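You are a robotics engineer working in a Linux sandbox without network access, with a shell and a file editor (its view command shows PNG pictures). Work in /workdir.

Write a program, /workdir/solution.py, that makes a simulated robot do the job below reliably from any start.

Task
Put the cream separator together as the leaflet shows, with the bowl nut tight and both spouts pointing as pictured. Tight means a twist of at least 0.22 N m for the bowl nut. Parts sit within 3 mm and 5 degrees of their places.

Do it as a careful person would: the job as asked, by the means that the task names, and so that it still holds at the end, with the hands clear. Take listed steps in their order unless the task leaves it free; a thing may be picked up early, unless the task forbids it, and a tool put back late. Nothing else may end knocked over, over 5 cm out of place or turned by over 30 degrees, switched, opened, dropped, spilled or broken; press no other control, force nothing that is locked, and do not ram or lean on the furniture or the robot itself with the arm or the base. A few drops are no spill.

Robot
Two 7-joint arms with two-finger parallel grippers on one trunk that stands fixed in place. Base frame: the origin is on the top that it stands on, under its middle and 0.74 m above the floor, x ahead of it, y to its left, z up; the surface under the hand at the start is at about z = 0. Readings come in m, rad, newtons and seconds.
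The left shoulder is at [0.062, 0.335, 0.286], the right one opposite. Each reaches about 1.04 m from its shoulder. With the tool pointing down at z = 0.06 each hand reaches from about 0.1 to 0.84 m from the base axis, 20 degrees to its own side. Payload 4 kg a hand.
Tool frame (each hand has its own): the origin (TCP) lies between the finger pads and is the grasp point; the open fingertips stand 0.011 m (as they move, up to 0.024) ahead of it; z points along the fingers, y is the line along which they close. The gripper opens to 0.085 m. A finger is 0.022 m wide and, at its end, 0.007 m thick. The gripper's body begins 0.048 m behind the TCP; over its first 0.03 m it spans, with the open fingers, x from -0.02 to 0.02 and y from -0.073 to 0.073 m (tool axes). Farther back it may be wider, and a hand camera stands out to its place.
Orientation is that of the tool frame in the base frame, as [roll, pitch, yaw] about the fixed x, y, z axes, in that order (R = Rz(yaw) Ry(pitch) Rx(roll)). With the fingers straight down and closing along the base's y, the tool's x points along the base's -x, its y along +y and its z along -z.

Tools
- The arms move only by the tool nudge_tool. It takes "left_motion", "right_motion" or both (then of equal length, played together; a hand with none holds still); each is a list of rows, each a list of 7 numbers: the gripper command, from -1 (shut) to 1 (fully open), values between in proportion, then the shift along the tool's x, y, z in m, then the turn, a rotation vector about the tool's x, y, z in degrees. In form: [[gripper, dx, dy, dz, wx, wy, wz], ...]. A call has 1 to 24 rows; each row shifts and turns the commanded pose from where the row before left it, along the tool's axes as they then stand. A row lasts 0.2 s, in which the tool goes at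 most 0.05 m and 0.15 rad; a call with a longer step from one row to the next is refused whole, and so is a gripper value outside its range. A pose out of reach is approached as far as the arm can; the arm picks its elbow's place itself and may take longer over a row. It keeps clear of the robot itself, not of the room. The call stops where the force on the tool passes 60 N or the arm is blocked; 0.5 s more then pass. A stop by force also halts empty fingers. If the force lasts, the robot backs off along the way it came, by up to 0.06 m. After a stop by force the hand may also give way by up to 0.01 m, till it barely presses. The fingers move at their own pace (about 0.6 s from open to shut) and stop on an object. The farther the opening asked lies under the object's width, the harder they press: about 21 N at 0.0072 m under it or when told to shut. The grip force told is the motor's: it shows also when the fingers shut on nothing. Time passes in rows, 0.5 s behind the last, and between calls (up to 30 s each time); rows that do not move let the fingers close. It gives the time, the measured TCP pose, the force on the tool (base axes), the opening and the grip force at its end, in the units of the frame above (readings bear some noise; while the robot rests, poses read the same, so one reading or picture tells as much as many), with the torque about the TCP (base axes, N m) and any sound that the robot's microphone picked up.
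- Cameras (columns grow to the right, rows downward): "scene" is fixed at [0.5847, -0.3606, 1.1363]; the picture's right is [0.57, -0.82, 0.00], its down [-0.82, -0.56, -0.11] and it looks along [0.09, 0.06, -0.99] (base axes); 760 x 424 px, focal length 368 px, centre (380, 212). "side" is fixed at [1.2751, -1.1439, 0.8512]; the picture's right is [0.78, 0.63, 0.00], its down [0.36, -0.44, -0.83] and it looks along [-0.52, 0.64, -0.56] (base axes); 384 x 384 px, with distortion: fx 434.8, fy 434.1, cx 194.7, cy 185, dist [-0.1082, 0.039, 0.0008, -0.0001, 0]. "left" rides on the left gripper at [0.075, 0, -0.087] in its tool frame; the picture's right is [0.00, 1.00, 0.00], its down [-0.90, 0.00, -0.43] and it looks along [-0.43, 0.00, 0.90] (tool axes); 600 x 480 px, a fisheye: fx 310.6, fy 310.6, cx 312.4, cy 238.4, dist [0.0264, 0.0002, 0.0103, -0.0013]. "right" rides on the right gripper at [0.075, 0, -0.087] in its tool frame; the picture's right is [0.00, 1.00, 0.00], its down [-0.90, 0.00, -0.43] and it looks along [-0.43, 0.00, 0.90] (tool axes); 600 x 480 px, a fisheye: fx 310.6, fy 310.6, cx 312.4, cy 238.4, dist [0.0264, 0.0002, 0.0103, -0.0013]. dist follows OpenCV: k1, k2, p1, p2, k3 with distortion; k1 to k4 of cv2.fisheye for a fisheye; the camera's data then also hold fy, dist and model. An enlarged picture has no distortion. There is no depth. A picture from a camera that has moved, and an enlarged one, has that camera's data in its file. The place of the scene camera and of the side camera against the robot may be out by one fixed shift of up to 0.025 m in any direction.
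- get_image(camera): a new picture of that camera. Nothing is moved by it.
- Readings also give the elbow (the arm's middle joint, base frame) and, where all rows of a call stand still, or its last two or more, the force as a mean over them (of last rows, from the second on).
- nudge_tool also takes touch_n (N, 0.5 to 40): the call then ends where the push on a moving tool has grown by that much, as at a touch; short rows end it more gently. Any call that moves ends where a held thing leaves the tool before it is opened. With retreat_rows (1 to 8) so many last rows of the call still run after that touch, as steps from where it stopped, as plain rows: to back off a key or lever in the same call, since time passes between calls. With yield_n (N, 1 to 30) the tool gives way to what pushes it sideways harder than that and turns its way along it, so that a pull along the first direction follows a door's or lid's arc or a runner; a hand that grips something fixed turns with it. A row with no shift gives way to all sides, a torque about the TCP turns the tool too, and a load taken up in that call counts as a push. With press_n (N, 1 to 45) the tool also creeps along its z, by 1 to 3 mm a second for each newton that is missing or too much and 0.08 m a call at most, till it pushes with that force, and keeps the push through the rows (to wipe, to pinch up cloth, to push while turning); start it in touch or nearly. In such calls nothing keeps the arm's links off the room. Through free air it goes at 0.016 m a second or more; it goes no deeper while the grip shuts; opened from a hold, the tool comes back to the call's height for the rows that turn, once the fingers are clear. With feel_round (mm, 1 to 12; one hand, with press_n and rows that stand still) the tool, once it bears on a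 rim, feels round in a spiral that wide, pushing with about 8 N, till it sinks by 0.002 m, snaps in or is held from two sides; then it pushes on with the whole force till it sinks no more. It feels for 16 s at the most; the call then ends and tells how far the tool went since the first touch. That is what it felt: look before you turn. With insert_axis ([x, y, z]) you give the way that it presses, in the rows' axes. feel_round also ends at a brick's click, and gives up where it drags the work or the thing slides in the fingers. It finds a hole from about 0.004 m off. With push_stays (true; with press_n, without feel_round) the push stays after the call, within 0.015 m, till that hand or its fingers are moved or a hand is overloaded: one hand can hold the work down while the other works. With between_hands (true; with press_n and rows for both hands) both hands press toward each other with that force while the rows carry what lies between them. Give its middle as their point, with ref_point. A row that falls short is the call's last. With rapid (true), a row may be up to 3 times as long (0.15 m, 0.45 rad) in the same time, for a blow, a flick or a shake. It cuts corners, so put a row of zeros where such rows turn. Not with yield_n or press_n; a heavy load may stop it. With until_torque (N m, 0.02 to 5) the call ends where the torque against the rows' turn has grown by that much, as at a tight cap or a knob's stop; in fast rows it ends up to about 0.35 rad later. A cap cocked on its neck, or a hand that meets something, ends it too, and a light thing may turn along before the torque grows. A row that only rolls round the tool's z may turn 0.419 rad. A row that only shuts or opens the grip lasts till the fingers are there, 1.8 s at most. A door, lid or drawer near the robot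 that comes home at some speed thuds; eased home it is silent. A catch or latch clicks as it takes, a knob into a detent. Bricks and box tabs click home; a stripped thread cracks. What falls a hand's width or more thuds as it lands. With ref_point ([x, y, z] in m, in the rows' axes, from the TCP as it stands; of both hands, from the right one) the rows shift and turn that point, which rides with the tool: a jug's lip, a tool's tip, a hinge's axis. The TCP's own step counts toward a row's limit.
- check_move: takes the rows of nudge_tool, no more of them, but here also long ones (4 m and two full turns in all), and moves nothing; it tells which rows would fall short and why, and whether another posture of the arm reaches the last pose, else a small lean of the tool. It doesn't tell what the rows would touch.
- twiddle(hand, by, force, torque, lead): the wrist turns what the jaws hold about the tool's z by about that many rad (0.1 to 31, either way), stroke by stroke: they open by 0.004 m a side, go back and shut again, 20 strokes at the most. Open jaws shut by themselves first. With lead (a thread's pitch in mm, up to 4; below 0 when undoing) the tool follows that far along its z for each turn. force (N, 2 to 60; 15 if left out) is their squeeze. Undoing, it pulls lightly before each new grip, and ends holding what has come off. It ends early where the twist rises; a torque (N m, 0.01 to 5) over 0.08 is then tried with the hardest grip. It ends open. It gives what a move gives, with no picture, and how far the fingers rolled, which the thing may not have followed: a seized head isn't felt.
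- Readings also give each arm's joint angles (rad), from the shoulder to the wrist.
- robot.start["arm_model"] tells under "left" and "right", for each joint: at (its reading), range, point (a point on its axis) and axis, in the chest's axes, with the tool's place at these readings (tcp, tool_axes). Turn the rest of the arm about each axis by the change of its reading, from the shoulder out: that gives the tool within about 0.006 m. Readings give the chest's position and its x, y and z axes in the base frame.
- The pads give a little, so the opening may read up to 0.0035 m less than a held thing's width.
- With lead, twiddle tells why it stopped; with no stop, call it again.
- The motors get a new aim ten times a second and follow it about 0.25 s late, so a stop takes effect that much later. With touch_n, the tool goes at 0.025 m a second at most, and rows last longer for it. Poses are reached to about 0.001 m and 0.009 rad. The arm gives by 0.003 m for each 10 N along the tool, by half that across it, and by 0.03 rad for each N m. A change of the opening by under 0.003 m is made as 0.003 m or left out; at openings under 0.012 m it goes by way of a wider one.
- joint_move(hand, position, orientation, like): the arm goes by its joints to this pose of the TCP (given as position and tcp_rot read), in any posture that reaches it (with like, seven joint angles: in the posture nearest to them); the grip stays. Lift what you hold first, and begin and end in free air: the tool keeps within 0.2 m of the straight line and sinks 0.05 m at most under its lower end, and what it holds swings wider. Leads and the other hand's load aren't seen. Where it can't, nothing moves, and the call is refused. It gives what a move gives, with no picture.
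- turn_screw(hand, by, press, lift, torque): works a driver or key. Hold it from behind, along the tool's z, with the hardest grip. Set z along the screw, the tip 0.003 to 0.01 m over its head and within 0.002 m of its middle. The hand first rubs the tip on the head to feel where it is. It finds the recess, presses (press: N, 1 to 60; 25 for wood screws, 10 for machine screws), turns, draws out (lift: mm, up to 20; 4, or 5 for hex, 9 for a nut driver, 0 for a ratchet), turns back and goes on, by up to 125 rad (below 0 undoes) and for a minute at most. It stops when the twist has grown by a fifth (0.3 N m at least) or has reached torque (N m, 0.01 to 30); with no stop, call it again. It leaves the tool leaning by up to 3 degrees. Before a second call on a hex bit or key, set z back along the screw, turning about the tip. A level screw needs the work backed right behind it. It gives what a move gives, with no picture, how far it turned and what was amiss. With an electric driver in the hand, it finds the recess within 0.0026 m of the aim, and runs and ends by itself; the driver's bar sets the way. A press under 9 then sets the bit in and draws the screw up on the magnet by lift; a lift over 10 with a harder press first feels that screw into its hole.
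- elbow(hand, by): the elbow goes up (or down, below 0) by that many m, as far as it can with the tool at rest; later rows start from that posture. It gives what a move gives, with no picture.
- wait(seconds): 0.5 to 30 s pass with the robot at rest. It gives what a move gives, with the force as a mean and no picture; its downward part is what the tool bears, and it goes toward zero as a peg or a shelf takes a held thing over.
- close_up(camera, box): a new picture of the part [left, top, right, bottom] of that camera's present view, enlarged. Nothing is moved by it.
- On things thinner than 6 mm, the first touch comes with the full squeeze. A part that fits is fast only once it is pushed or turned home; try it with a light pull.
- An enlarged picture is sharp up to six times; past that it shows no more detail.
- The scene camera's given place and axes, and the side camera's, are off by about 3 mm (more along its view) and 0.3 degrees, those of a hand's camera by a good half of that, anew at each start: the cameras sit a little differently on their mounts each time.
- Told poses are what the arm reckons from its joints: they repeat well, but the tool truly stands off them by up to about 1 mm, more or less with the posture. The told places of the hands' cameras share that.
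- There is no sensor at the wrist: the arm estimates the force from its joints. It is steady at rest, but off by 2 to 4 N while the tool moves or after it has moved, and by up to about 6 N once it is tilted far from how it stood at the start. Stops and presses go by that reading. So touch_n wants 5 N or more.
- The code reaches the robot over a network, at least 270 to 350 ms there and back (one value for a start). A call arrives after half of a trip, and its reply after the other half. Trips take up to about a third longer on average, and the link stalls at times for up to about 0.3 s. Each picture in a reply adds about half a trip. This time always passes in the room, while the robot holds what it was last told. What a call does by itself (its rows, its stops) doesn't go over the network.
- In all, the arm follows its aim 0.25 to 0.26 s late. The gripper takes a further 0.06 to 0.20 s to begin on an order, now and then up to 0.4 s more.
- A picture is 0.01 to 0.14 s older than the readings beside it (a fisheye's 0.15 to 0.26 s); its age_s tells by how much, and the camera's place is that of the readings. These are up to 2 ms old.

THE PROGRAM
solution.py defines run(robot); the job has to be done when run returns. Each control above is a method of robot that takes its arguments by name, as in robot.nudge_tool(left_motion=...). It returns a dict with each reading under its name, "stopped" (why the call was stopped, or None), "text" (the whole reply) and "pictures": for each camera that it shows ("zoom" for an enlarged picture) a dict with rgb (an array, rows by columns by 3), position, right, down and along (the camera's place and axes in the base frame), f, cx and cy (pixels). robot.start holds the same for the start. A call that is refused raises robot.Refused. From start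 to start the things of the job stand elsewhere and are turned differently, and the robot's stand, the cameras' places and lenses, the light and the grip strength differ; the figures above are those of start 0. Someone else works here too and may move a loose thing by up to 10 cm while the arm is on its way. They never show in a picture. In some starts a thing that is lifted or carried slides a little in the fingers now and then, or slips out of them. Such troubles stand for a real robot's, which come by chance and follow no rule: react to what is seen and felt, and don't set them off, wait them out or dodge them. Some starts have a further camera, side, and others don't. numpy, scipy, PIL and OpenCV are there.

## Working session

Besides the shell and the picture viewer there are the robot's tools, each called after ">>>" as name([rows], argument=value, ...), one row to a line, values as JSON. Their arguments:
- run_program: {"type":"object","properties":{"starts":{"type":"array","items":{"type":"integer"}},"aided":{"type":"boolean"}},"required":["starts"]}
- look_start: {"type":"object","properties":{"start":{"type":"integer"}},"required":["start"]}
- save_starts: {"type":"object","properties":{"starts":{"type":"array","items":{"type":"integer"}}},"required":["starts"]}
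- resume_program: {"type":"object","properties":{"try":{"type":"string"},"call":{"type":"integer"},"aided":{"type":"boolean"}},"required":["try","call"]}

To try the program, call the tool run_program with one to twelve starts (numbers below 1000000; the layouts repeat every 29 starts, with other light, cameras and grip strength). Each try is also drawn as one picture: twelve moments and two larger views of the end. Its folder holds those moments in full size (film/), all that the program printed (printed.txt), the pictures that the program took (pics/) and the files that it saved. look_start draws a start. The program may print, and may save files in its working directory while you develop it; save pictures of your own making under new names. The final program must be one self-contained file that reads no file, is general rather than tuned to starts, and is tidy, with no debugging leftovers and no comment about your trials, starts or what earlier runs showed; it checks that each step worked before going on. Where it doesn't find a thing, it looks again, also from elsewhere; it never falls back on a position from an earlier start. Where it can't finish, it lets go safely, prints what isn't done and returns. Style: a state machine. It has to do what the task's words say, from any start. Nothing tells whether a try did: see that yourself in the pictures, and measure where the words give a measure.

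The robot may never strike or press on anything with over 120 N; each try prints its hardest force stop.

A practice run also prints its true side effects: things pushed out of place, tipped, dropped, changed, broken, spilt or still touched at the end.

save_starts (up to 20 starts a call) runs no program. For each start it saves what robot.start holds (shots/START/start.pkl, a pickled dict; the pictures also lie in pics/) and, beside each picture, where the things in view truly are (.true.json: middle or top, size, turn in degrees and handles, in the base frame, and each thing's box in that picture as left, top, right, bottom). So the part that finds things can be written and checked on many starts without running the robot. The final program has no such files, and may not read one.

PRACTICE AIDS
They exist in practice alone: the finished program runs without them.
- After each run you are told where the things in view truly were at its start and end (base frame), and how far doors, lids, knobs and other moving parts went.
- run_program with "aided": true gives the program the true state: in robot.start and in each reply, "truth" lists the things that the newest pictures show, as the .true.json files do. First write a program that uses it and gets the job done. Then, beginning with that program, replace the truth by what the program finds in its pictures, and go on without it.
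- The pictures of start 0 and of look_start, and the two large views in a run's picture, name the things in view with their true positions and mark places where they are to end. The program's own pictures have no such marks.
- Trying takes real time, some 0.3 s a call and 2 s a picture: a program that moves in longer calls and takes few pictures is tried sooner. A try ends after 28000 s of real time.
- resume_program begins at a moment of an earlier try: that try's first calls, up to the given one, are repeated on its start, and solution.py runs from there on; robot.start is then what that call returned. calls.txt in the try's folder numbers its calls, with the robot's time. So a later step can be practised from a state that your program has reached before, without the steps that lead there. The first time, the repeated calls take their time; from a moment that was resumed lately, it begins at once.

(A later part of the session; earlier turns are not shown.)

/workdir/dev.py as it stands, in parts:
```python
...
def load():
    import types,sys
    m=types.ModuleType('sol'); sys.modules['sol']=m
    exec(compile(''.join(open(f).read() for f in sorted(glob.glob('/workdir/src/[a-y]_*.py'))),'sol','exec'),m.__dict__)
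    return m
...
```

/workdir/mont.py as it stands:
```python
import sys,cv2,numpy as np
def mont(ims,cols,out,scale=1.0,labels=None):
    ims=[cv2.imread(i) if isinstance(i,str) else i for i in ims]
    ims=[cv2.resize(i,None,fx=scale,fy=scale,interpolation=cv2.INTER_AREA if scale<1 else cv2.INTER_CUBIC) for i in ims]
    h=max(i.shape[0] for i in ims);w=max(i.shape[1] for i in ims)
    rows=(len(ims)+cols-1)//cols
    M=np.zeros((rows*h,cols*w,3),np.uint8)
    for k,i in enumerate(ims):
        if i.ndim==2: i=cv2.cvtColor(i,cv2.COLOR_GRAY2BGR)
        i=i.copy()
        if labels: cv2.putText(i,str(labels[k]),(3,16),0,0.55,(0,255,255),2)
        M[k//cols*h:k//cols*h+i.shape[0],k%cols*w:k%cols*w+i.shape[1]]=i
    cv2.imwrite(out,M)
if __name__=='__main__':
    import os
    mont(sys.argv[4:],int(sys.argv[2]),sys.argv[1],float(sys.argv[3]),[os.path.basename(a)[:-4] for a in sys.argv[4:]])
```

```bash
cd /workdir && cat src/e_job.py x/debug.py lg.sh
```

```text
# ----------------------------------------------------------- state machine

PARKS = {"right": (np.array([0.48, -0.50, 0.36]), attitude(135)), "left": (np.array([0.40, 0.40, 0.36]), attitude(135))}
SHOULDERS = {"right": np.array([0.062, -0.335, 0.286]), "left": np.array([0.062, 0.335, 0.286])}
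POSTURES = {"right": [0.53, 0.33, 1.13, 1.45, -0.3, 1.55, -2.56], "left": [0.36, 0.66, -0.38, 0.99, 0.23, 1.53, 2.46]}
SURVEY = [("right", -0.62), ("right", -0.41), ("right", -0.19), ("left", 0.0), ("left", 0.21)]
YAW_RANGE = (15, 275)


class State(Enum):
    PREPARE = auto()
    SURVEY = auto()
    CALIBRATE = auto()
    CHOOSE = auto()
    LOCATE = auto()
    SEARCH = auto()
    APPROACH = auto()
    LOOSEN = auto()
    PICK = auto()
    READ_SOCKET = auto()
    CARRY = auto()
    ALIGN = auto()
    INSERT = auto()
    TIGHTEN = auto()
    RELEASE = auto()
    VERIFY = auto()
    GIVE_UP = auto()
    FINISH = auto()
    END = auto()


@dataclass
class Grasp:
    """How a hand takes a part, and the yaw that it will have at the stand."""
    hand: Hand
    yaw: float
    side: int
    final_yaw: float


def reaches(hand, place, axes):
    wrist = place - 0.31 * axes[:, 2]
    return np.linalg.norm(wrist - SHOULDERS[hand.side]) < 0.72


class Assembly:
    def __init__(self, robot):
        self.robot = robot
        self.right, self.left = Hand(robot, "right"), Hand(robot, "left")
        self.hand = self.right
        self.loose, self.built = [], []
        self.index = 0
        self.tries = Counter()
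        self.part = self.grasp = self.held = None
        self.key = None

    def run(self, state=State.PREPARE):
        while state is not State.END:
            self.tries[state] += 1
            state = getattr(self, state.name.lower())()

    # -- what is where

    @property
    def step(self):
        step, part = STEPS[self.index], self.part
        on_peg = step.shape is GASKET and part in self.loose and part.pose.foot[2] == LEVELS[2]
        return LOOSENING if on_peg else step

    @property
    def stand(self):
        return self.built[0]

    def obstacles(self, but=None):
        return np.vstack([part.points() for part in self.built + self.loose if part is not but] + [np.zeros((1, 3))])

    def seat_of(self, step, height=None):
        """The place of a part's foot on the stand, or at a height above the table."""
        guide_step, guide = next((s, p) for s, p in zip([BASE, *STEPS], self.built) if s.shape is step.guide)
        return guide.pose.foot + UP * ((step.seat if height is None else height) - guide_step.seat) * MM

    def held_pose(self):
        hand = self.hand
        return Pose(hand.place + hand.axes @ self.held.foot, hand.axes @ self.held.axis, self.held.support)

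    # -- moving about

    def use(self, hand):
        if hand is not self.hand:
            self.fly(*PARKS[self.hand.side])
            self.hand = hand

    def fly(self, place, axes):
        """Takes the working hand to a pose, over everything on the way."""
        hand, radius = self.hand, 0.055
        hang = 0.03
        if self.held is not None:
            foot = self.held_pose().foot
            hang = max(hang, hand.place[2] - foot[2])
            radius = max(radius, apart(foot, hand.place) + self.part.extent + 0.01)
        if max(hand.axes[2, 2], axes[2, 2]) > -0.9:
            radius = 0.15
        level = headroom(self.obstacles(self.part if self.held else None), hand.place, place, radius) + hang + 0.015
        stops = [(at_height(hand.place, level), hand.axes)] if hand.place[2] < level else []
        stops += [(at_height(place, level), axes)] if place[2] < level else []
        hand.travel(*stops, (place, axes), pace=0.04 if self.held is None else 0.025)

    def look_at(self, part, yaw, distance=None):
        """A picture of a part from above."""
        axes = attitude(yaw)
        top = part.pose.along(part.shape.height)
        place = self.hand.stance(top, axes, distance or max(0.14, 2.0 * part.extent))
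        place[2] = max(place[2], headroom(self.obstacles(), place, place, 0.055) + 0.035)
        self.fly(place, axes)
        return self.hand.view(part.middle, 1.1 * np.hypot(part.extent, part.shape.height / 3) + 0.008)

    def grasp_pose(self, pose, yaw, side):
        """The pose of the TCP for taking the present step's part, which is at a pose."""
        step, axes = self.step, attitude(yaw, self.step.lean)
        tips = pose.along(step.tips * MM) + side * step.wall * MM * swing(UP, pose.axis) @ axes[:, 1]
        corner = np.array([np.sign(step.lean) * PAD_WIDTH / 2, 0, fingertips(step.width * MM)])
        return tips - axes @ corner, axes

    def plan(self, part, hands=None):
        """The grasp with the most room that an arm can bring to the stand."""
        step, others, options = self.step, self.obstacles(part), []
        seat = self.seat_of(step)
        above = Pose(at_height(seat, max(p.pose.foot[2] + p.shape.height for p in self.built) + 0.02))
        for hand in hands or (self.right, self.left):
            for yaw in range(YAW_RANGE[0], YAW_RANGE[1] + 1, 15):
                for side in (1, -1) if step.wall else (0,):
                    place, axes = self.grasp_pose(part.pose, yaw, side)
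                    if not reaches(hand, place + 0.08 * UP, axes):
                        continue
                    if step.shape is GASKET and not 150 <= yaw <= 180:
                        continue
                    finals = [yaw if step.lean == 0 else 145] if step.tube is None else \
                        yaw + wrap(self.stand.turn + step.tube - part.turn) + np.array([-360, 0, 360])
                    room = clearance(others, place, axes, (step.width + 16) * MM)
                    raised = -side * part.pose.axis @ axes[:, 1]
                    for final in finals:
                        if YAW_RANGE[0] <= final <= YAW_RANGE[1] and reaches(hand, *self.grasp_pose(above, final, side)):
                            merit = min(room, 0.012) + 0.1 * raised - 0.004 * (hand is self.left) - 2e-5 * (abs(final - 180) + abs(final - yaw))
                            options.append((merit, Grasp(hand, yaw, side, final)))
        return max(options, key=lambda option: option[0], default=(0, None))[1]

    # -- states

    def prepare(self):
        for hand in (self.right, self.left):
            hand.travel((at_height(hand.place, max(hand.place[2], 0.40)), hand.axes))
            place, _ = PARKS[hand.side]
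            if abs(hand.joints[6] - POSTURES[hand.side][6]) > 2:
                hand.read(self.robot.joint_move(hand=hand.side, position=at_height(place, 0.40).tolist(),
                                                orientation=[np.pi, 0, np.pi], like=POSTURES[hand.side]))
        self.left.travel(PARKS["left"])
        return State.SURVEY

    def survey(self):
        views = []
        for side, y in SURVEY:
            self.use(self.right if side == "right" else self.left)
            self.hand.travel((self.hand.stance(np.array([0.55, y, 0]), attitude(90), 0.42, 5), attitude(90)))
            views += [self.hand.view(np.array([x, y, 0.02]), 0.17) for x in (0.45, 0.65)]
        found = recognise(views, SHAPES, [])
        self.built = [part for part in found if part.shape is STAND]
        self.loose = [part for part in found if part.shape is not STAND]
        return State.CALIBRATE if self.built else State.GIVE_UP

    def calibrate(self):
        self.use(self.right)
        stand, sightings = self.stand, []
        for yaw, distance in ((20, 0.18), (110, 0.18), (190, 0.29), (270, 0.18)):
            view = self.look_at(stand, yaw, distance)
            pose = view.fit(STAND, [stand.pose], reach=0.01, lean=0.3)
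            sightings.append((view, pose.along(STAND.height)))
        change, misfit = solve_mount(sightings, STAND.height)
        self.right.mount += change
        view = self.look_at(stand, 270, 0.2)
        view = self.hand.view(stand.middle, 0.115)
        stand.pose = view.fit(STAND, [stand.pose], reach=0.01, lean=0.3)
        measure_turn(view, stand)
        note('mount', self.right.mount * 1e3, misfit * 1e3, 'stand', stand.pose.foot * 1e3, stand.turn)
        return State.CHOOSE

    def choose(self):
        if self.index == len(STEPS):
            return State.FINISH
        parts = [part for part in self.loose if part.shape is STEPS[self.index].shape]
        if not parts:
            return State.SEARCH
        self.part = min(parts, key=lambda part: apart(part.pose.foot, self.stand.pose.foot))
        return State.LOCATE

    def measure(self, part, reach):
        """Measures a loose part anew from where the hand is; tells whether it was there."""
        view = self.hand.view(part.middle, 1.1 * np.hypot(part.extent, part.shape.height / 3) + reach)
        guesses = [part.pose]
        if part.shape is GASKET:
            guesses += [Pose(part.pose.foot, unit(UP + slope * heading(angle)))
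                        for slope, count in ((0, 1), (0.2, 6), (0.45, 12)) for angle in np.arange(count) * 360 / count]
        pose = view.fit(part.shape, guesses, reach=reach, depth=reach, lean=10.0 if part.shape is GASKET else 3.0)
        level = LEVELS[np.abs(LEVELS - pose.foot[2]).argmin()]
        if abs(level - pose.foot[2]) < 3 * MM and pose.tilt < 3:
            flat = view.fit(part.shape, [Pose(at_height(pose.foot, level))], 2 * MM, 0, slack=0.3 * MM, lean=0.3)
            pose = Pose(at_height(flat.foot, level), support=flat.support) if flat.support > pose.support - 0.15 else pose
        note('measured', self.step.name, (pose.foot - part.pose.foot) * 1e3, pose.foot * 1e3, np.degrees(pose.axis[:2]), pose.support)
        if credit(view, part.shape, pose) < 0.45:
            return False
        part.pose = pose
        if self.step.tube is not None:
            measure_turn(view, part)
        return True

    def locate(self):
        step, part = self.step, self.part
        grasp = self.plan(part)
        if grasp is None:
            return State.GIVE_UP
        self.use(grasp.hand)
        hand, axes = self.hand, attitude(grasp.yaw)
        hand.opening = FULLY_OPEN
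        place = part.pose.along(part.shape.height + 0.045 + 0.6 * step.wall * MM)
        self.fly(place + grasp.side * step.wall * MM * axes[:, 1], axes)
        if not self.measure(part, 12 * MM):
            return State.SEARCH
        self.grasp = self.plan(part, [hand])
        note('grasp', hand.side, self.grasp.yaw, self.grasp.side, self.grasp.final_yaw)
        return State.APPROACH

    def search(self):
        return State.GIVE_UP

    def approach(self):
        step, part, hand = self.step, self.part, self.hand
        place, axes = self.grasp_pose(part.pose, self.grasp.yaw, self.grasp.side)
        hand.opening = min((step.width + 14) * MM, FULLY_OPEN)
        above = place + UP * (part.shape.height - step.tips * MM + 0.012)
        if Rotation.from_matrix(hand.axes.T @ axes).magnitude() > 0.3:
            self.fly(above, axes)
        hand.travel((above, axes))
        hand.settle(above, axes, 0.6 * MM)
        if hand.feel(place, 4 * MM):
            note('touched', hand.reply['stopped'], (hand.place - place) * 1e3)
            if hand.place[2] > place[2] + 2.5 * MM:
                return State.GIVE_UP
        else:
            hand.settle(place, axes, 0.5 * MM)
        return State.LOOSEN if step is LOOSENING else State.PICK

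    def loosen(self):
        """The gasket is too soft to carry by its outside, and its peg fills it. It is
        raised and set down off the peg's middle, which lays a stretch of its wall free."""
        part, hand = self.part, self.hand
        aside = hand.axes[:, 1]
        tipping, pivot = turn(np.cross(UP, aside), 9), part.pose.foot + 22 * MM * aside
        hand.grip(57.5 * MM)
        raised, axes = pivot + tipping @ (hand.place - pivot) - 0.3 * MM * UP, tipping @ hand.axes
        hand.play(hand.rows([(raised, axes)], 3 * MM))
        note('loosen', hand.width * 1e3, hand.place * 1e3)
        hand.play(hand.rows([(raised + 6.5 * MM * aside - 2 * MM * UP, axes)], 3 * MM))
        note('loosen', hand.width * 1e3, hand.place * 1e3)
        hand.grip(FULLY_OPEN)
        part.pose = Pose(part.pose.foot + 6 * MM * aside - 0.5 * MM * UP, tipping @ UP)
        return State.LOCATE

    def pick(self):
        step, part, hand = self.step, self.part, self.hand
        hand.grip(0)
        note('gripped', hand.width * 1e3, hand.force)
        if abs(hand.width - step.width * MM) > 5 * MM:
            return State.GIVE_UP
        centred = (part.pose.foot - hand.place) @ hand.axes
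        centred[1] = -self.grasp.side * step.wall * MM
        self.held = Pose(centred, part.pose.axis @ hand.axes)
        self.key = part.turn - hand.yaw
        self.loose.remove(part)
        hand.travel((hand.place + 0.03 * UP, hand.axes), pace=0.008)
        return State.READ_SOCKET if part.shape is BOTTOM else State.CARRY

    def read_socket(self):
        hand, other = self.right, self.left
        self.fly(at_height(hand.place, 0.26), hand.axes)
        hand.travel((np.array([0.52, -0.30, 0.30]), attitude(90, 60)))
        pose = self.held_pose()
        axes = attitude(270, 70)
        other.travel((other.stance(pose.foot, axes, 0.20, 15), axes))
        view = other.view(pose.foot, 0.045)
        pose = view.fit(BOTTOM, [pose], reach=0.01, depth=0.008)
        frame = swing(hand.axes @ -UP, pose.axis) @ hand.axes @ DOWN
        self.key, clear = view.square_turn(pose.foot, frame, 8 * MM)
        note('key', self.key, clear, pose.support, other.joints, hand.joints)
        other.travel(PARKS["left"])
        self.grasp.final_yaw = 180 + wrap(self.stand.turn - self.key, 90)
        hand.travel((hand.place, attitude(135)))
        return State.CARRY

    def pose_for(self, foot):
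        """The pose of the TCP that puts the held part upright, with its foot at a place."""
        axes = attitude(self.grasp.final_yaw, self.step.lean)
        axes = swing(axes @ self.held.axis, UP) @ axes
        return foot - axes @ self.held.foot, axes

    def hover(self):
        """Height (mm) at which the held part's foot is just clear of what it goes over."""
        step = self.step
        if step.guide is STAND and step.shape is not BOTTOM:
            return 170.0
        return step.gate + 7

    def carry(self):
        step, hand = self.step, self.hand
        if step.tube is not None:
            self.grasp.final_yaw += wrap(self.stand.turn + step.tube - self.key - self.grasp.final_yaw)
        guide = next(part for part in self.built if part.shape is step.guide)
        place, axes = self.pose_for(self.seat_of(step, self.hover()))
        top = guide.pose.along(guide.shape.height)
        if step.wall and not step.lean:
            place = at_height(hand.stance(top, axes, 0.2, 6), place[2] + 0.02)
        self.fly(place, axes)
        view = hand.view(top, guide.shape.radius + 0.012)
        behind = [(part.shape, part.pose) for part in self.built if part is not guide] + [(step.shape, self.held_pose())]
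        pose = view.fit(guide.shape, [guide.pose], lean=0.5, behind=behind)
        note('guide', (pose.foot - guide.pose.foot) * 1e3, pose.support)
        if pose.support > 0.5:
            guide.pose = pose
        return State.ALIGN

    def align(self):
        step, hand = self.step, self.hand
        place, axes = self.pose_for(self.seat_of(step, self.hover()))
        hand.travel((at_height(place, hand.place[2]), axes), (place, axes), pace=0.02)
        guess = self.held_pose()
        view = hand.view(guess.along(step.shape.height / 2), 1.15 * np.hypot(step.shape.radius, step.shape.height / 3) + 0.005)
        pose = view.fit(step.shape, [guess], reach=0.006, depth=0.005, slack=2 * MM, lean=10.0 if step.lean else 3.0)
        note('held', ((pose.foot - guess.foot) @ hand.axes) * 1e3, pose.tilt, pose.support, hand.width * 1e3)
        if pose.support < 0.4:
            return State.GIVE_UP
        self.held = Pose((pose.foot - hand.place) @ hand.axes, pose.axis @ hand.axes, pose.support)
        hand.settle(*self.pose_for(self.seat_of(step, self.hover())))
        return State.INSERT

    def insert(self):
        step, hand = self.step, self.hand
        touched = False
        if self.hover() > step.gate + 12:
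            gate = self.pose_for(self.seat_of(step, step.gate + 5))
            touched = hand.feel(gate[0], 4 * MM)
            if not touched:
                hand.settle(*gate)
        if not touched:
            touched = hand.feel(self.pose_for(self.seat_of(step, step.drop or step.seat - 8))[0], 1.5 * MM)
        watch(self)
        miss = self.held_pose().foot - self.seat_of(step)
        note('inserted', touched, miss * 1e3, hand.force, hand.torque)
        if miss[2] > 8 * MM and step.shape is BOTTOM:
            hand.play([hand.row()] * 4, press_n=10, feel_round=3)
            note('felt', hand.reply['text'][:400], (self.held_pose().foot - self.seat_of(step)) * 1e3)
        return State.TIGHTEN if step.shape is NUT else State.RELEASE

    def tighten(self):
        hand = self.hand
        for _ in range(3):
            hand.read(self.robot.twiddle(hand=hand.side, by=31, lead=2.0, torque=0.3))
            note('twiddle', hand.reply['text'], (self.held_pose().foot - self.seat_of(self.step)) * 1e3)
            if hand.reply['stopped']: break
        return State.RELEASE

    def release(self):
        step, hand, part = self.step, self.hand, self.part
        hand.grip((step.width + 11) * MM)
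        watch(self)
        part.pose = Pose(self.seat_of(step))
        self.held = None
        self.built.append(part)
        rise = headroom(self.obstacles(), hand.place, hand.place, 0.055) + 0.04 - hand.place[2]
        hand.travel((hand.place + max(rise, 0.02) * UP, hand.axes), pace=0.012)
        hand.opening = FULLY_OPEN
        return State.VERIFY

    def verify(self):
        step, part = self.step, self.part
        self.use(self.right)
        view = self.look_at(part, np.clip(self.hand.yaw, 60, 240))
        pose = view.fit(part.shape, [part.pose], reach=0.008, depth=0.012, lean=5.0, behind=[(p.shape, p.pose) for p in self.built[1:2] if p is not part])
        if step.tube is not None:
            part.pose, old = pose, part.pose
            measure_turn(view, part)
            part.pose = old
        note('verify', step.name, (pose.foot - part.pose.foot) * 1e3, pose.tilt, pose.support, part.turn)
        part.pose = pose
        self.index += 1
        return State.CHOOSE

    def give_up(self):
        print("Not done:", ", ".join(step.name for step in STEPS[self.index:]))
        return State.END

    def finish(self):
        self.fly(*PARKS[self.hand.side])
        return State.END


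def run(robot):
    Assembly(robot).run()
import os, pickle, sys
np.set_printoptions(precision=2, suppress=True, linewidth=250)
_log = open('log.txt', 'w'); _JOB = []; _N = [0]; _CALLS = [0]
def note(*a):
    s = ' '.join('%.2f' % x if isinstance(x, float) else str(x) for x in a)
    _log.write('[%d] %s\n' % (_CALLS[0], s)); _log.flush()
_fit = View.fit
def _spy(view, shape, guesses, *a, **k):
    pose = _fit(view, shape, guesses, *a, **k)
    who = sys._getframe(1).f_code.co_name
    if who != 'search' or sys._getframe(1).f_locals.get('self') is not view:
        os.makedirs('ov', exist_ok=True)
        im = view.rgb[..., ::-1].copy()
        pts, tg = view.edges_of(shape, pose, k.get('behind', ()))
        if len(pts) > 2:
            uv, n = view.normals(pts, tg); off = view.nearest_edges(uv, n, 2.5)
            for (u, v), o in zip(uv, off):
                cv2.circle(im, (int(u * 8), int(v * 8)), 12, (0, 255, 0) if abs(o) < 1.8 else (0, 0, 255), -1, cv2.LINE_AA, 3)
        name = 'ov/%03d_%s_%d' % (_N[0], who, _JOB[0].index); _N[0] += 1
        cv2.imwrite(name + '.jpg', im)
        sn = next(n for n, s in globals().items() if s is shape)
        pic = {**view.source, 'rgb': cv2.imencode('.png', view.rgb)[1]}
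        h = _JOB[0].hand
        pickle.dump(dict(pic=pic, mount=view.mount, shape=sn, guesses=[(g.foot, g.axis) for g in guesses], pose=(pose.foot, pose.axis), support=pose.support,
                         hand=(h.place, h.axes, h.width), kw={a: b for a, b in k.items() if a != 'behind'},
                         behind=[(next(n for n, s in globals().items() if s is sh), p.foot, p.axis) for sh, p in k.get('behind', ())]), open(name + '.pkl', 'wb'))
    return pose
View.fit = _spy
_vinit = View.__init__
def _vi(self, picture, mount, *a, **k):
    _vinit(self, picture, mount, *a, **k); self.source, self.mount = picture, mount.copy()
View.__init__ = _vi
class _Robot:
    def __init__(s, r): s._r = r; s.start = r.start; s.Refused = r.Refused
    def __getattr__(s, n):
        f = getattr(s._r, n)
        def g(**k):
            _CALLS[0] += 1
            r = f(**k)
            t = r.get('text', '')
            if r.get('stopped') and 'touch' not in str(r['stopped']): note('   STOP', n, r['stopped'])
            for w in ('thud', 'click', 'crack', 'sound', 'short', 'reach'):
                if w in t and n != 'twiddle':
                    i = t.index(w); note('   TEXT', n, t[max(0, i - 80):i + 100].replace('\n', ' ')); break
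            return r
        return g
import io, base64, zlib
class _P(pickle.Pickler):
    def persistent_id(s, o):
        if isinstance(o, _Robot): return 'ROBOT'
        if isinstance(o, (Shape, type)):
            for n, v in globals().items():
                if v is o and (isinstance(o, Shape) or o.__module__ == __name__): return n
        if isinstance(o, np.ndarray) and o.ndim == 3 and o.dtype == np.uint8: return 'IMG%d,%d' % o.shape[:2]
class _U(pickle.Unpickler):
    def persistent_load(s, n):
        if n.startswith('IMG'): return np.zeros((*map(int, n[3:].split(',')), 3), np.uint8)
        return s.robot if n == 'ROBOT' else globals()[n]
def _trace(name):
    f = getattr(Assembly, name)
    def g(self):
        _JOB[:] = [self]
        n = _CALLS[0]
        os.makedirs('snap', exist_ok=True)
        b = io.BytesIO(); _P(b).dump((self, name, n)); open('snap/%d_%s_%d' % (n, name, self.index), 'wb').write(zlib.compress(b.getvalue()))
        nxt = f(self)
        if VERBOSE: _log.write('[%d-%d] %s(%d) -> %s\n' % (n, _CALLS[0], name, self.index, nxt.name))
        return nxt
    setattr(Assembly, name, g)
VERBOSE = True
for _s in State:
    if _s is not State.END: _trace(_s.name.lower())
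SNAP = None
STOP_AT = [99]
def watch(job):
    h = job.hand; h.picture(job.held_pose().along(job.step.shape.height / 2), job.step.shape.radius + 0.025)
_choose = Assembly.choose
def _ch(self):
    nxt = _choose(self)
    return State.END if self.index >= STOP_AT[0] else nxt
Assembly.choose = _ch
def resumed(robot):
    u = _U(io.BytesIO(zlib.decompress(base64.b64decode(SNAP)))); u.robot = _Robot(robot)
    old, name, _CALLS[0] = u.load(); _JOB[:] = [old]
    return old, State[name.upper()]
def run(robot):
    if SNAP is None: return Assembly(_Robot(robot)).run()
    job, state = resumed(robot)
    job.run(state)
#!/bin/bash
d=${1:-$(ls -d /workdir/runs/* | tail -1)}
grep -v -e '->' -e 'force on the tool changed' $d/log.txt | cut -c1-${2:-300}; tail -3 $d/printed.txt
```

```bash
cd /workdir && ls runs | tail -5 && ./lg.sh runs/$(ls runs | tail -1) 220 | head -170; nproc; free -m
```

```text
022_start1
023_start1
024_start1
025_start1
026_start1
[2]    TEXT nudge_tool as far as the arm can: row 3 (row 3: joint 6 at its end (1 is at the shoulder); short by 0.006 m and 0.0 rad) right_position: [0.4532, -0.4325, 0.4002] right_tcp_rot: [3.141, -0.00
[31] mount [ 1.25  1.68  0.2   0.92 -1.03 -0.17] 0.19 stand [ 541.61 -188.69    0.03] 0.75
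[33] measured bowl bottom [-0.3   1.9   0.07] [ 479.03 -400.74   10.  ] [0. 0.] 0.80
[33] grasp right 180 0 180
[41] gripped 16.00 [ 1.7 -1.9 -1.2]
[46] key -3.70 0.88 0.66 [ 0.52  0.64  0.18  1.58 -1.58  1.14 -1.03] [-0.25  0.65  0.38  1.51 -1.02  1.79 -0.74]
[50] guide [0.56 0.11 0.09] 0.74
[52] held [ 0.54 -1.45 -0.16] 0.63 0.78 16.00
[58] inserted True [ 0.67  0.23 -0.25] [ 0.2 -3.1 -0.3] [0.23 0.22 0.14]
[63] verify bowl bottom [ 0.23 -0.71  0.22] 0.28 0.77 0.00
[65] measured gasket [0.07 1.16 0.34] [ 653.32 -333.37   22.5 ] [0. 0.] 0.81
[65] grasp right 180 0 180
[74] loosen 60.80 [ 653.3 -335.7   43. ]
[75] loosen 60.80 [ 652.8 -342.1   38.7]
[78] measured gasket [-0.28  0.81 -0.57] [ 653.06 -338.56   21.44] [-0.49 -7.5 ] 0.75
[78] grasp right 180 -1 145
[87] gripped 4.50 [-0.1 -2.6  9.3]
[90] guide [-0.64 -1.12 -2.22] 0.47
[92] held [ 1.43  0.18 -0.46] 4.19 0.79 4.50
[103] inserted False [-0.65 -0.67 10.01] [-0.6 -1.9  2.6] [0.05 0.12 0.41]
[108] verify gasket [-0.19 -0.66  0.35] 0.96 0.77 0.00
[110] measured distributor [-0.64  1.81 -0.04] [ 474.44 -478.37   10.  ] [0. 0.] 0.89
[110] grasp right 210 0 210
[114] gripped 21.80 [-1.2 -0.4  1.2]
[117] guide [-0.65  0.26  0.04] 0.72
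[119] held [-0.42 -1.25  0.78] 0.16 0.96 21.80
[127] inserted True [ 0.41 -0.18 -0.74] [-0.4 -2.2  0.8] [ 0.18 -0.19  0.21]
[132] verify distributor [ 0.29 -0.21 -1.26] 0.03 0.96 0.00
[134] measured cone disc 1 [-0.46  1.79 -0.3 ] [ 559.12 -483.42   22.5 ] [0. 0.] 0.91
[134] grasp right 210 0 210
[141] gripped 48.60 [ 0.  -2.   0.2]
[144] guide [0.27 0.05 0.18] 0.70
[146] held [-0.49 -1.26 -0.85] 2.59 0.90 48.60
[154] inserted True [1.01 0.89 2.68] [-1.  -1.7  2.3] [ 0.17 -0.1   0.22]
[159] verify cone disc 1 [0.98 0.33 1.63] 2.12 0.73 0.00
[161] measured cone disc 2 [-0.54  1.62 -0.08] [ 643.64 -488.5    22.5 ] [0. 0.] 0.94
[161] grasp right 180 0 180
[166] gripped 48.60 [-0.4 -0.4  3. ]
[169] guide [-0.04 -0.38 -0.39] 0.67
[171] held [ 0.4  -1.18 -0.18] 4.72 0.88 48.60
[178] inserted True [ 0.53 -0.17  0.78] [ 0.6 -1.5  2.4] [0.28 0.12 0.1 ]
[183] verify cone disc 2 [ 0.26 -1.    0.36] 0.18 0.84 0.00
[185] measured cone disc 3 [-0.45  2.03 -0.15] [ 554.36 -561.     22.5 ] [0. 0.] 0.97
[185] grasp right 180 0 180
[193] gripped 48.60 [ 0.4 -2.6 -0.1]
[196] guide [0.06 0.09 0.35] 0.65
[198] held [ 0.34 -0.85 -0.25] 0.87 0.95 48.60
[209] inserted True [ 0.53 -0.16  1.14] [-0.6 -1.6  2.5] [ 0.13 -0.14  0.17]
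[214] verify cone disc 3 [ 0.39 -0.63  0.61] 0.22 0.78 0.00
[216] measured cone disc 4 [-0.12  1.68 -0.06] [ 639.22 -566.43   22.5 ] [0. 0.] 0.90
[216] grasp right 180 0 180
[223] gripped 48.60 [ 0.  -0.6 -0.2]
[226] guide [-0.17  0.16 -0.02] 0.70
[228] held [ 0.51 -0.68 -0.08] 1.27 0.95 48.60
[239] inserted True [ 0.92 -0.31  1.3 ] [ 0.2 -1.5  1.3] [0.14 0.08 0.14]
[244] verify cone disc 4 [ 0.66 -0.82  1.  ] 0.18 0.83 0.00
[246] measured cone disc 5 [-0.39  1.91  0.01] [ 549.73 -638.84   22.5 ] [0. 0.] 0.91
[246] grasp right 180 0 180
[254] gripped 48.60 [-0.4 -1.5  1.9]
[258] guide [-0.24 -0.32 -0.13] 0.64
[260] held [-0.   -0.75  0.03] 0.76 0.95 48.60
[271] inserted True [0.31 0.84 1.91] [0.9 0.  1.9] [-0.23  0.09  0.21]
[276] verify cone disc 5 [0.54 0.26 1.37] 0.12 0.81 0.00
[278] measured cone disc 6 [-0.14  1.48  0.15] [ 634.56 -644.22   22.5 ] [0. 0.] 0.86
[278] grasp right 180 0 180
[285] gripped 48.60 [ 0.4 -1.8  0.3]
[289] guide [-0.04  0.05  0.07] 0.64
[291] held [ 0.04 -0.79  0.13] 0.80 0.94 48.60
[300] inserted True [ 0.45 -0.61  1.63] [-1.4 -1.   1.8] [ 0.13 -0.15  0.09]
[305] verify cone disc 6 [ 0.03 -0.25  1.07] 0.09 0.79 0.00
[307] measured top disc [-0.41  1.95  0.19] [ 563.74 -405.57   22.5 ] [0. 0.] 0.95
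[307] grasp right 180 0 180
[314] gripped 28.80 [ 0.8 -1.   0.8]
[317] guide [0.05 0.04 0.17] 0.60
[319] held [ 0.86 -0.88 -0.19] 0.77 0.88 28.80
[330] inserted True [ 0.36 -0.4   1.69] [ 0.7 -2.   1.8] [ 0.11 -0.03  0.08]
[335] verify top disc [-0.44 -0.67  1.61] 0.27 0.98 0.00
[337] measured hood [-0.06  1.46  0.44] [ 469.6  -556.02   10.  ] [0. 0.] 0.85
[337] grasp right 210 0 210
[346] gripped 60.20 [ 2.6 -0.8  2.4]
[349] guide [-0.17  0.12 -0.15] 0.73
[351] held [ 0.4  -1.16  0.25] 0.27 0.88 60.20
[357] inserted True [1.03 0.79 0.1 ] [ 0.7 -1.6  0.4] [0.1 0.1 0.1]
[362] verify hood [0.59 0.43 0.08] 0.54 0.82 0.00
[364] measured bowl nut [-0.06  1.74  0.12] [ 568.71 -327.85   10.  ] [0. 0.] 0.84
[364] grasp right 180 0 180
[370] gripped 33.90 [-0.9 -1.5 -1. ]
[373] guide [-0.02  0.05  0.43] 0.58
[375] held [-0.15 -0.92  0.3 ] 0.37 0.80 33.90
[379] inserted True [ 0.12 -0.44 11.62] [-0.3 -2.8  1.1] [ 0.29 -0.08  0.17]
[380] twiddle time: 757.8
left_position: [0.3982, 0.3995, 0.3621]
left_tcp_rot: [-3.14, 0.004, -0.78]
left_ft_force: [-0.7, -0.5, 0.2]
left_mean force: [-0.65, -0.43, 0.19]
left_wrist_torque: [0.09, -0.26, 0.08]
left_width: 0.0851
left_grip_force: 0.1
left_joint angles: [0.141, 0.072, 0.377, 1.611, -0.023, 1.464, 1.018]
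left_elbow: [0.093, 0.331, 0.705]
right_position: [0.5428, -0.1895, 0.1772]
right_tcp_rot: [3.131, -0.009, 2.964]
right_ft_force: [-0.9, -3.3, 2.0]
right_mean force: [-0.95, -3.36, 2.02]
right_wrist_torque: [0.3, -0.18, 0.07]
right_width: 0.0509
right_grip_force: 0.1
right_joint angles: [0.841, 0.74, 1.007, 1.525, -0.656, 1.246, -3.053]
right_elbow: [0.2579, -0.1211, 0.593]
chest position: [-0.0001, -0.0, 0.2858]
chest axes: [[1.0, 0.0, 0.0], [0.0, 1.0, 0.0], [0.0, 0.0, 1.0]]
fingers rolled: 15.882
strokes: 6 [ 1.42 -1.65  6.21]
[381] twiddle time: 817.6
left_position: [0.3982, 0.3995, 0.3621]
left_tcp_rot: [-3.14, 0.004, -0.78]
left_ft_force: [-0.5, -0.4, 0.2]
left_mean force: [-0.44, -0.47, 0.17]
left_wrist_torque: [0.09, -0.22, 0.09]
left_width: 0.0851
left_grip_force: 0.1
left_joint angles: [0.14, 0.072, 0.375, 1.611, -0.021, 1.464, 1.018]
left_elbow: [0.093, 0.331, 0.705]
right_position: [0.5425, -0.1898, 0.1733]
right_tcp_rot: [-3.138, -0.002, 2.967]
right_ft_force: [0.2, -1.7, -0.7]
right_mean force: [0.08, -1.96, -0.4]
right_wrist_torque: [0.06, -0.14, 0.0]
right_width: 0.0509
right_grip_force: 0.0
right_joint angles: [0.853, 0.747, 1.012, 1.532, -0.653, 1.234, -3.054]
right_elbow: [0.257, -0.117, 0.5908]
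chest position: [-0.0001, -0.0, 0.2858]
chest axes: [[1.0, 0.0, 0.0], [0.0, 1.0, 0.0], [0.0, 0.0, 1.0]]
fingers rolled: 12.566
strokes: 5 [ 1.24 -2.35  2.33]
[382]    STOP twiddle the twist at the wrist rose to the torque asked for
[382] twiddle time: 881.4
left_position: [0.3982, 0.3995, 0.3621]
left_tcp_rot: [-3.14, 0.004, -0.78]
left_ft_force: [-0.5, -0.5, 0.1]
left_mean force: [-0.45, -0.49, 0.0]
left_wrist_torque: [0.09, -0.22, 0.1]
left_width: 0.0851
left_grip_force: 0.1
left_joint angles: [0.14, 0.072, 0.375, 1.611, -0.021, 1.464, 1.018]
left_elbow: [0.093, 0.331, 0.705]
right_position: [0.5426, -0.1895, 0.171]
right_tcp_rot: [3.133, 0.003, -0.499]
right_ft_force: [1.1, -1.6, 0.2]
right_mean force: [1.1, -1.59, 0.16]
right_wrist_torque: [0.05, 0.05, -0.07]
right_width: 0.0506
right_grip_force: 0.3
right_joint angles: [0.415, 0.586, 0.213, 1.511, -0.129, 1.066, -0.672]
right_elbow: [0.2759, -0.2409, 0.6361]
chest position: [-0.0001, -0.0, 0.2858]
chest axes: [[1.0, 0.0, 0.0], [0.0, 1.0, 0.0], [0.0, 0.0, 1.0]]
fingers rolled: 9.564
strokes: 6
stopped: the twist at the wrist rose to the torque asked for [ 1.49 -0.29  0.02]
[387] verify bowl nut [ 1.02 -0.46 -0.02] 0.77 0.89 0.00
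[389] measured skim milk spout [-1.51  2.09 -1.47] [637.08 -11.39   8.  ] [-0.1   0.31] 0.74
[389] grasp right 15 -1 178.00
[400] gripped 4.50 [ 0.  -0.9  1. ]
[404] guide [-0.12 -0.45 -0.09] 0.50
[406] held [-1.06 -2.82 -0.89] 0.45 0.67 4.50
[414] inserted True [0.24 0.18 0.81] [ 0.7 -1.4  2.3] [0.08 0.13 0.25]
[419] verify skim milk spout [-0.25 -0.45 -0.37] 0.46 0.73 -54.50
[422] measured cream spout [ 0.15 -0.7   0.32] [623.64 191.27  10.  ] [0. 0.] 0.82
2
               total        used        free      shared  buff/cache   available
Mem:            3984         336        3624          13         244        3648
Swap:              0           0           0
```

```bash
cd /workdir && cat dev.py t11.py; ls v | tail -30; ls runs/$(ls runs | tail -1) | head -20; du -sh runs; df -h /workdir | tail -1
```

```text
import numpy as np, cv2, pickle, glob
np.set_printoptions(precision=2, suppress=True, linewidth=200)
def load():
    import types,sys
    m=types.ModuleType('sol'); sys.modules['sol']=m
    exec(compile(''.join(open(f).read() for f in sorted(glob.glob('/workdir/src/[a-y]_*.py'))),'sol','exec'),m.__dict__)
    return m
def overlay(S,view,items,k=1):
    im=cv2.resize(view.rgb[...,::-1],None,fx=k,fy=k,interpolation=cv2.INTER_CUBIC).copy()
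    for it in items:
        pts,tg=view.edges_of(*it) if isinstance(it[0],S.Shape) else it
        if len(pts)<3: continue
        uv,n=view.normals(pts,tg); off=view.nearest_edges(uv,n,2.5)
        for (u,v),o in zip(uv,off):
            cv2.circle(im,(int(((u+.5)*k-.5)*8),int(((v+.5)*k-.5)*8)),12,(0,255,0) if abs(o)<1.5 else (0,0,255),-1,cv2.LINE_AA,3)
    return im
def rec(S,f):
    """a saved fit -> (view, pose, behind, record)"""
    r=pickle.load(open(f,'rb')); pic={**r['pic'],'rgb':cv2.imdecode(r['pic']['rgb'],1)}
    place,axes,w=r['hand']; boxes=S.gripper_boxes(w)[[0,1,2,4,5,6]]+np.array([-1.5e-3,1.5e-3])[:,None]
    v=S.View(pic,r['mount'],lambda p,e:S.in_boxes((p-place)@axes,(e-place)@axes,boxes))
    return v,S.Pose(*r['pose'],r['support']),[(getattr(S,n),S.Pose(f,a)) for n,f,a in r['behind']],r
from dev import *
import resource,time,json
S=load(); rss=lambda:resource.getrusage(resource.RUSAGE_SELF).ru_maxrss//1024
print('import',rss())
fs=sorted(glob.glob('runs/026_start1/pics/*_zoom.png'))[:10]
t=time.process_time()
views=[]
for f in fs:
    c=json.load(open(f[:-3]+'json')); c['rgb']=cv2.imread(f)[...,::-1].copy(); views.append(S.View(c,np.zeros(6)))
print('views',rss(),views[0].rgb.shape)
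found=S.recognise(views,S.SHAPES,[])
print(len(found),'recognise',rss(),time.process_time()-t)
a.png
b.png
c.png
g.png
calls.txt
film
film.png
log.txt
ov
pics
printed.txt
snap
solution.py
745M	runs
/dev/vda        252G  2.5G   79G   3% /
```

```bash
cd /workdir && ./lg.sh runs/026_start1 220 | tail -32; ls runs/026_start1/pics | tail -8; ls runs/026_start1/film; cat runs/026_start1/calls.txt | sed -n 395,481p | cut -c1-160
```

```text
chest position: [-0.0001, -0.0, 0.2858]
chest axes: [[1.0, 0.0, 0.0], [0.0, 1.0, 0.0], [0.0, 0.0, 1.0]]
fingers rolled: 9.564
strokes: 6
stopped: the twist at the wrist rose to the torque asked for [ 1.49 -0.29  0.02]
[387] verify bowl nut [ 1.02 -0.46 -0.02] 0.77 0.89 0.00
[389] measured skim milk spout [-1.51  2.09 -1.47] [637.08 -11.39   8.  ] [-0.1   0.31] 0.74
[389] grasp right 15 -1 178.00
[400] gripped 4.50 [ 0.  -0.9  1. ]
[404] guide [-0.12 -0.45 -0.09] 0.50
[406] held [-1.06 -2.82 -0.89] 0.45 0.67 4.50
[414] inserted True [0.24 0.18 0.81] [ 0.7 -1.4  2.3] [0.08 0.13 0.25]
[419] verify skim milk spout [-0.25 -0.45 -0.37] 0.46 0.73 -54.50
[422] measured cream spout [ 0.15 -0.7   0.32] [623.64 191.27  10.  ] [0. 0.] 0.82
[422] grasp left 60 -1 204.75
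[430] gripped 4.50 [0.3 0.5 0. ]
[433]    TEXT nudge_tool as far as the arm can: row 3 (row 3: joint 4 at its end (1 is at the shoulder); short by 0.005 m and 0.035 rad) right_position: [0.4797, -0.4998, 0.3594] right_tcp_rot: [-3.14, 0.0
[434] guide [-0.41 -0.64  3.02] 0.62
[436] held [-2.85 -3.38  1.7 ] 1.47 0.78 3.80
[442] inserted True [ 0.42 -0.36  1.64] [0.5 0.  1.4] [-0.05  0.02  0.15]
[448] verify cream spout [ 2.16  0.95 -0.58] 0.44 0.84 51.25
[450] measured float chamber [-1.28  1.36 -0.54] [441.69 -27.8   10.  ] [0. 0.] 0.73
[450] grasp right 180 -1 180
[457] gripped 3.80 [-0.9 -3.   1.1]
[460] guide [-0.04  0.08  0.03] 0.85
[462] held [-0.02 -1.55  2.41] 0.27 0.68 3.80
[468] inserted True [-0.32  0.47  2.41] [ 0.4 -2.4  1.6] [0.2  0.15 0.22]
[473] verify float chamber [-0.25  0.71  2.37] 1.06 0.70 0.00
[475] measured float [0.06 1.68 0.34] [ 648.49 -410.83   10.  ] [0. 0.] 0.77
[475] grasp right 180 0 180
[481] gripped 0.00 [ 0.5 -2.3  0.1]
Not done: float, tank, plug
520_zoom.json
520_zoom.png
522_zoom.json
522_zoom.png
525_zoom.json
525_zoom.png
527_zoom.json
527_zoom.png
00_0s.png
01_68s.png
02_96s.png
03_137s.png
04_190s.png
05_237s.png
06_329s.png
07_408s.png
08_562s.png
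09_818s.png
10_930s.png
11_1053s.png
395 903.3 s nudge_tool
396 904.6 s nudge_tool
397 905.8 s nudge_tool
398 907.0 s nudge_tool
399 908.3 s nudge_tool
400 909.7 s nudge_tool
401 911.6 s nudge_tool
402 917.4 s nudge_tool
403 919.6 s nudge_tool
404 920.0 s close_up
405 922.7 s nudge_tool
406 923.1 s close_up
407 924.7 s nudge_tool
408 929.7 s nudge_tool
409 930.9 s nudge_tool
410 932.1 s nudge_tool
411 933.4 s nudge_tool
412 934.7 s nudge_tool
413 938.4 s nudge_tool
414 938.8 s close_up
415 940.2 s nudge_tool
416 940.6 s close_up
417 943.2 s nudge_tool
418 944.8 s nudge_tool
419 945.2 s close_up
420 948.7 s nudge_tool
421 952.2 s nudge_tool
422 952.5 s close_up
423 954.9 s nudge_tool
424 956.1 s nudge_tool
425 957.4 s nudge_tool
426 959.9 s nudge_tool
427 961.1 s nudge_tool
428 962.4 s nudge_tool
429 963.6 s nudge_tool
430 964.8 s nudge_tool
431 966.7 s nudge_tool
432 972.6 s nudge_tool
433 974.5 s nudge_tool
434 974.8 s close_up
435 978.0 s nudge_tool
436 978.4 s close_up
437 979.9 s nudge_tool
438 981.2 s nudge_tool
439 982.4 s nudge_tool
440 983.6 s nudge_tool
441 987.3 s nudge_tool
442 987.7 s close_up
443 989.2 s nudge_tool
444 989.5 s close_up
445 991.4 s nudge_tool
446 995.7 s nudge_tool
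447 998.7 s nudge_tool
448 999.1 s close_up
449 1003.2 s nudge_tool
450 1003.6 s close_up
451 1006.2 s nudge_tool
452 1008.6 s nudge_tool
453 1009.9 s nudge_tool
454 1011.1 s nudge_tool
455 1012.5 s nudge_tool
456 1013.7 s nudge_tool
457 1015.1 s nudge_tool
458 1016.9 s nudge_tool
459 1021.0 s nudge_tool
460 1021.3 s close_up
461 1024.3 s nudge_tool
462 1024.6 s close_up
463 1026.2 s nudge_tool
464 1027.4 s nudge_tool
465 1028.7 s nudge_tool
466 1029.9 s nudge_tool
467 1033.6 s nudge_tool
468 1033.9 s close_up
469 1035.5 s nudge_tool
470 1035.8 s close_up
471 1037.7 s nudge_tool
472 1039.4 s nudge_tool
473 1039.7 s close_up
474 1043.8 s nudge_tool
475 1044.2 s close_up
476 1046.3 s nudge_tool
477 1047.5 s nudge_tool
478 1048.7 s nudge_tool
479 1049.9 s nudge_tool
480 1052.0 s nudge_tool
481 1053.3 s nudge_tool
```

View /workdir/runs/026_start1/film.png

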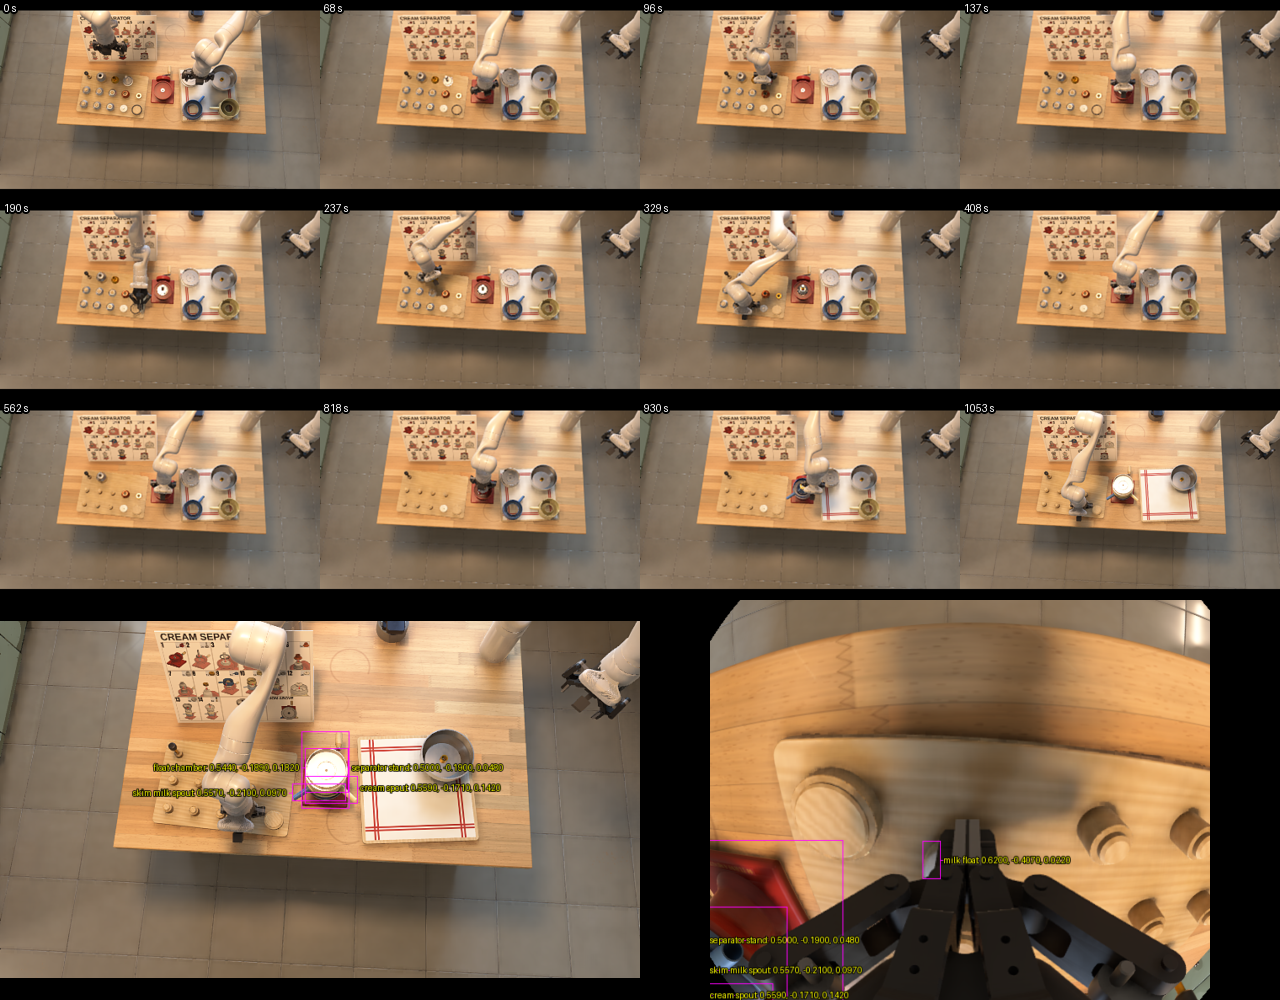

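```bash
cd /workdir && ls pics | head -30; ls runs | head -30; ls runs/001*/pics | head -20; python3 - <<'E'
import json
t=json.load(open('/workdir/shots/1/pics/000_scene.true.json'))
print(t if not isinstance(t,dict) else list(t.keys()))
E
```

```text
003_start1
004_start1
005_start1
006_start1
007_start1
008_start1
009_start1
010_start13
010_start2
010_start22
010_start5
012_start1
013_start10
013_start13
013_start4
013_start7
014_start1
015_start1
016_start1
017_start1
018_start1
019_start1
020_start1
021_start1
022_start1
023_start1
024_start1
025_start1
026_start1
['time_s', 'things']ls: cannot access 'runs/001*/pics': No such file or directory
```

```bash
cd /workdir && python3 - <<'E'
import json
t=json.load(open('/workdir/shots/1/pics/000_scene.true.json'))
for x in t['things']: print({k:v for k,v in x.items() if k!='box'})
E
ls runs/003_start1/pics | head -40; ls runs/004_start1/pics | wc -l; head -40 runs/003_start1/calls.txt
```

```text
{'name': 'separator stand', 'centre': [0.5, -0.19, 0.048], 'size': [0.136, 0.21, 0.096], 'yaw': 90.0, 'tilt': 0, 'foot_top_z': [0.0, 0.096]}
{'name': 'bowl bottom', 'centre': [0.48, -0.402, 0.054], 'size': [0.062, 0.062, 0.087], 'yaw': 86.0, 'tilt': 0, 'foot_top_z': [0.01, 0.097]}
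{'name': 'bowl gasket', 'centre': [0.654, -0.335, 0.024], 'size': [0.061, 0.061, 0.004], 'yaw': 86.0, 'tilt': 0, 'foot_top_z': [0.022, 0.026]}
{'name': 'milk distributor', 'centre': [0.475, -0.48, 0.032], 'size': [0.047, 0.047, 0.044], 'yaw': 86.0, 'tilt': 0, 'foot_top_z': [0.01, 0.055]}
{'name': 'cone disc', 'centre': [0.555, -0.563, 0.029], 'size': [0.049, 0.049, 0.012], 'yaw': 86.0, 'tilt': 0, 'foot_top_z': [0.023, 0.035]}
{'name': 'cone disc', 'centre': [0.55, -0.641, 0.029], 'size': [0.049, 0.049, 0.012], 'yaw': 86.0, 'tilt': 0, 'foot_top_z': [0.023, 0.035]}
{'name': 'cone disc', 'centre': [0.56, -0.485, 0.029], 'size': [0.049, 0.049, 0.012], 'yaw': 86.0, 'tilt': 0, 'foot_top_z': [0.023, 0.035]}
{'name': 'cone disc', 'centre': [0.635, -0.646, 0.029], 'size': [0.049, 0.049, 0.012], 'yaw': 86.0, 'tilt': 0, 'foot_top_z': [0.023, 0.035]}
{'name': 'cone disc', 'centre': [0.64, -0.568, 0.029], 'size': [0.049, 0.049, 0.012], 'yaw': 86.0, 'tilt': 0, 'foot_top_z': [0.023, 0.035]}
{'name': 'cone disc', 'centre': [0.645, -0.491, 0.029], 'size': [0.049, 0.049, 0.012], 'yaw': 86.0, 'tilt': 0, 'foot_top_z': [0.023, 0.035]}
{'name': 'copper top disc', 'centre': [0.565, -0.407, 0.035], 'size': [0.049, 0.049, 0.024], 'yaw': 86.0, 'tilt': 0, 'foot_top_z': [0.023, 0.048]}
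{'name': 'bowl hood', 'centre': [0.47, -0.558, 0.039], 'size': [0.06, 0.06, 0.058], 'yaw': 86.0, 'tilt': 0, 'foot_top_z': [0.01, 0.068]}
{'name': 'skim milk spout', 'centre': [0.619, 0.003, 0.033], 'size': [0.165, 0.116, 0.046], 'yaw': 143.0, 'tilt': 0, 'foot_top_z': [0.01, 0.056]}
{'name': 'cream spout', 'centre': [0.623, 0.168, 0.04], 'size': [0.165, 0.116, 0.06], 'yaw': -90.0, 'tilt': 0, 'foot_top_z': [0.01, 0.07]}
{'name': 'float chamber', 'centre': [0.443, -0.029, 0.028], 'size': [0.116, 0.116, 0.036], 'yaw': 95.0, 'tilt': 0, 'foot_top_z': [0.01, 0.046]}
{'name': 'milk float', 'centre': [0.649, -0.413, 0.022], 'size': [0.044, 0.044, 0.023], 'yaw': 86.0, 'tilt': 0, 'foot_top_z': [0.01, 0.033]}
000_left.json
000_left.png
000_right.json
000_right.png
000_scene.json
000_scene.png
000_side.json
000_side.png
008_right.json
008_right.png
009_zoom.json
009_zoom.png
010_zoom.json
010_zoom.png
011_zoom.json
011_zoom.png
012_zoom.json
012_zoom.png
013_zoom.json
013_zoom.png
20
1 2.3 s nudge_tool
2 2.6 s check_move
3 3.0 s check_move
4 6.1 s nudge_tool
5 7.1 s nudge_tool
6 8.2 s nudge_tool
7 8.5 s get_image
8 9.1 s close_up
9 9.6 s close_up
10 10.1 s close_up
11 10.7 s close_up
12 11.2 s close_up
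```

```bash
cd /workdir && python3 mont.py v/a.png 3 0.6 runs/003_start1/pics/009_zoom.png runs/003_start1/pics/01[0-3]_zoom.png runs/003_start1/pics/008_right.png && python3 mont.py v/b.png 5 0.45 $(ls runs/026_start1/pics/*_zoom.png | head -10)
```

```text
(no output)
```

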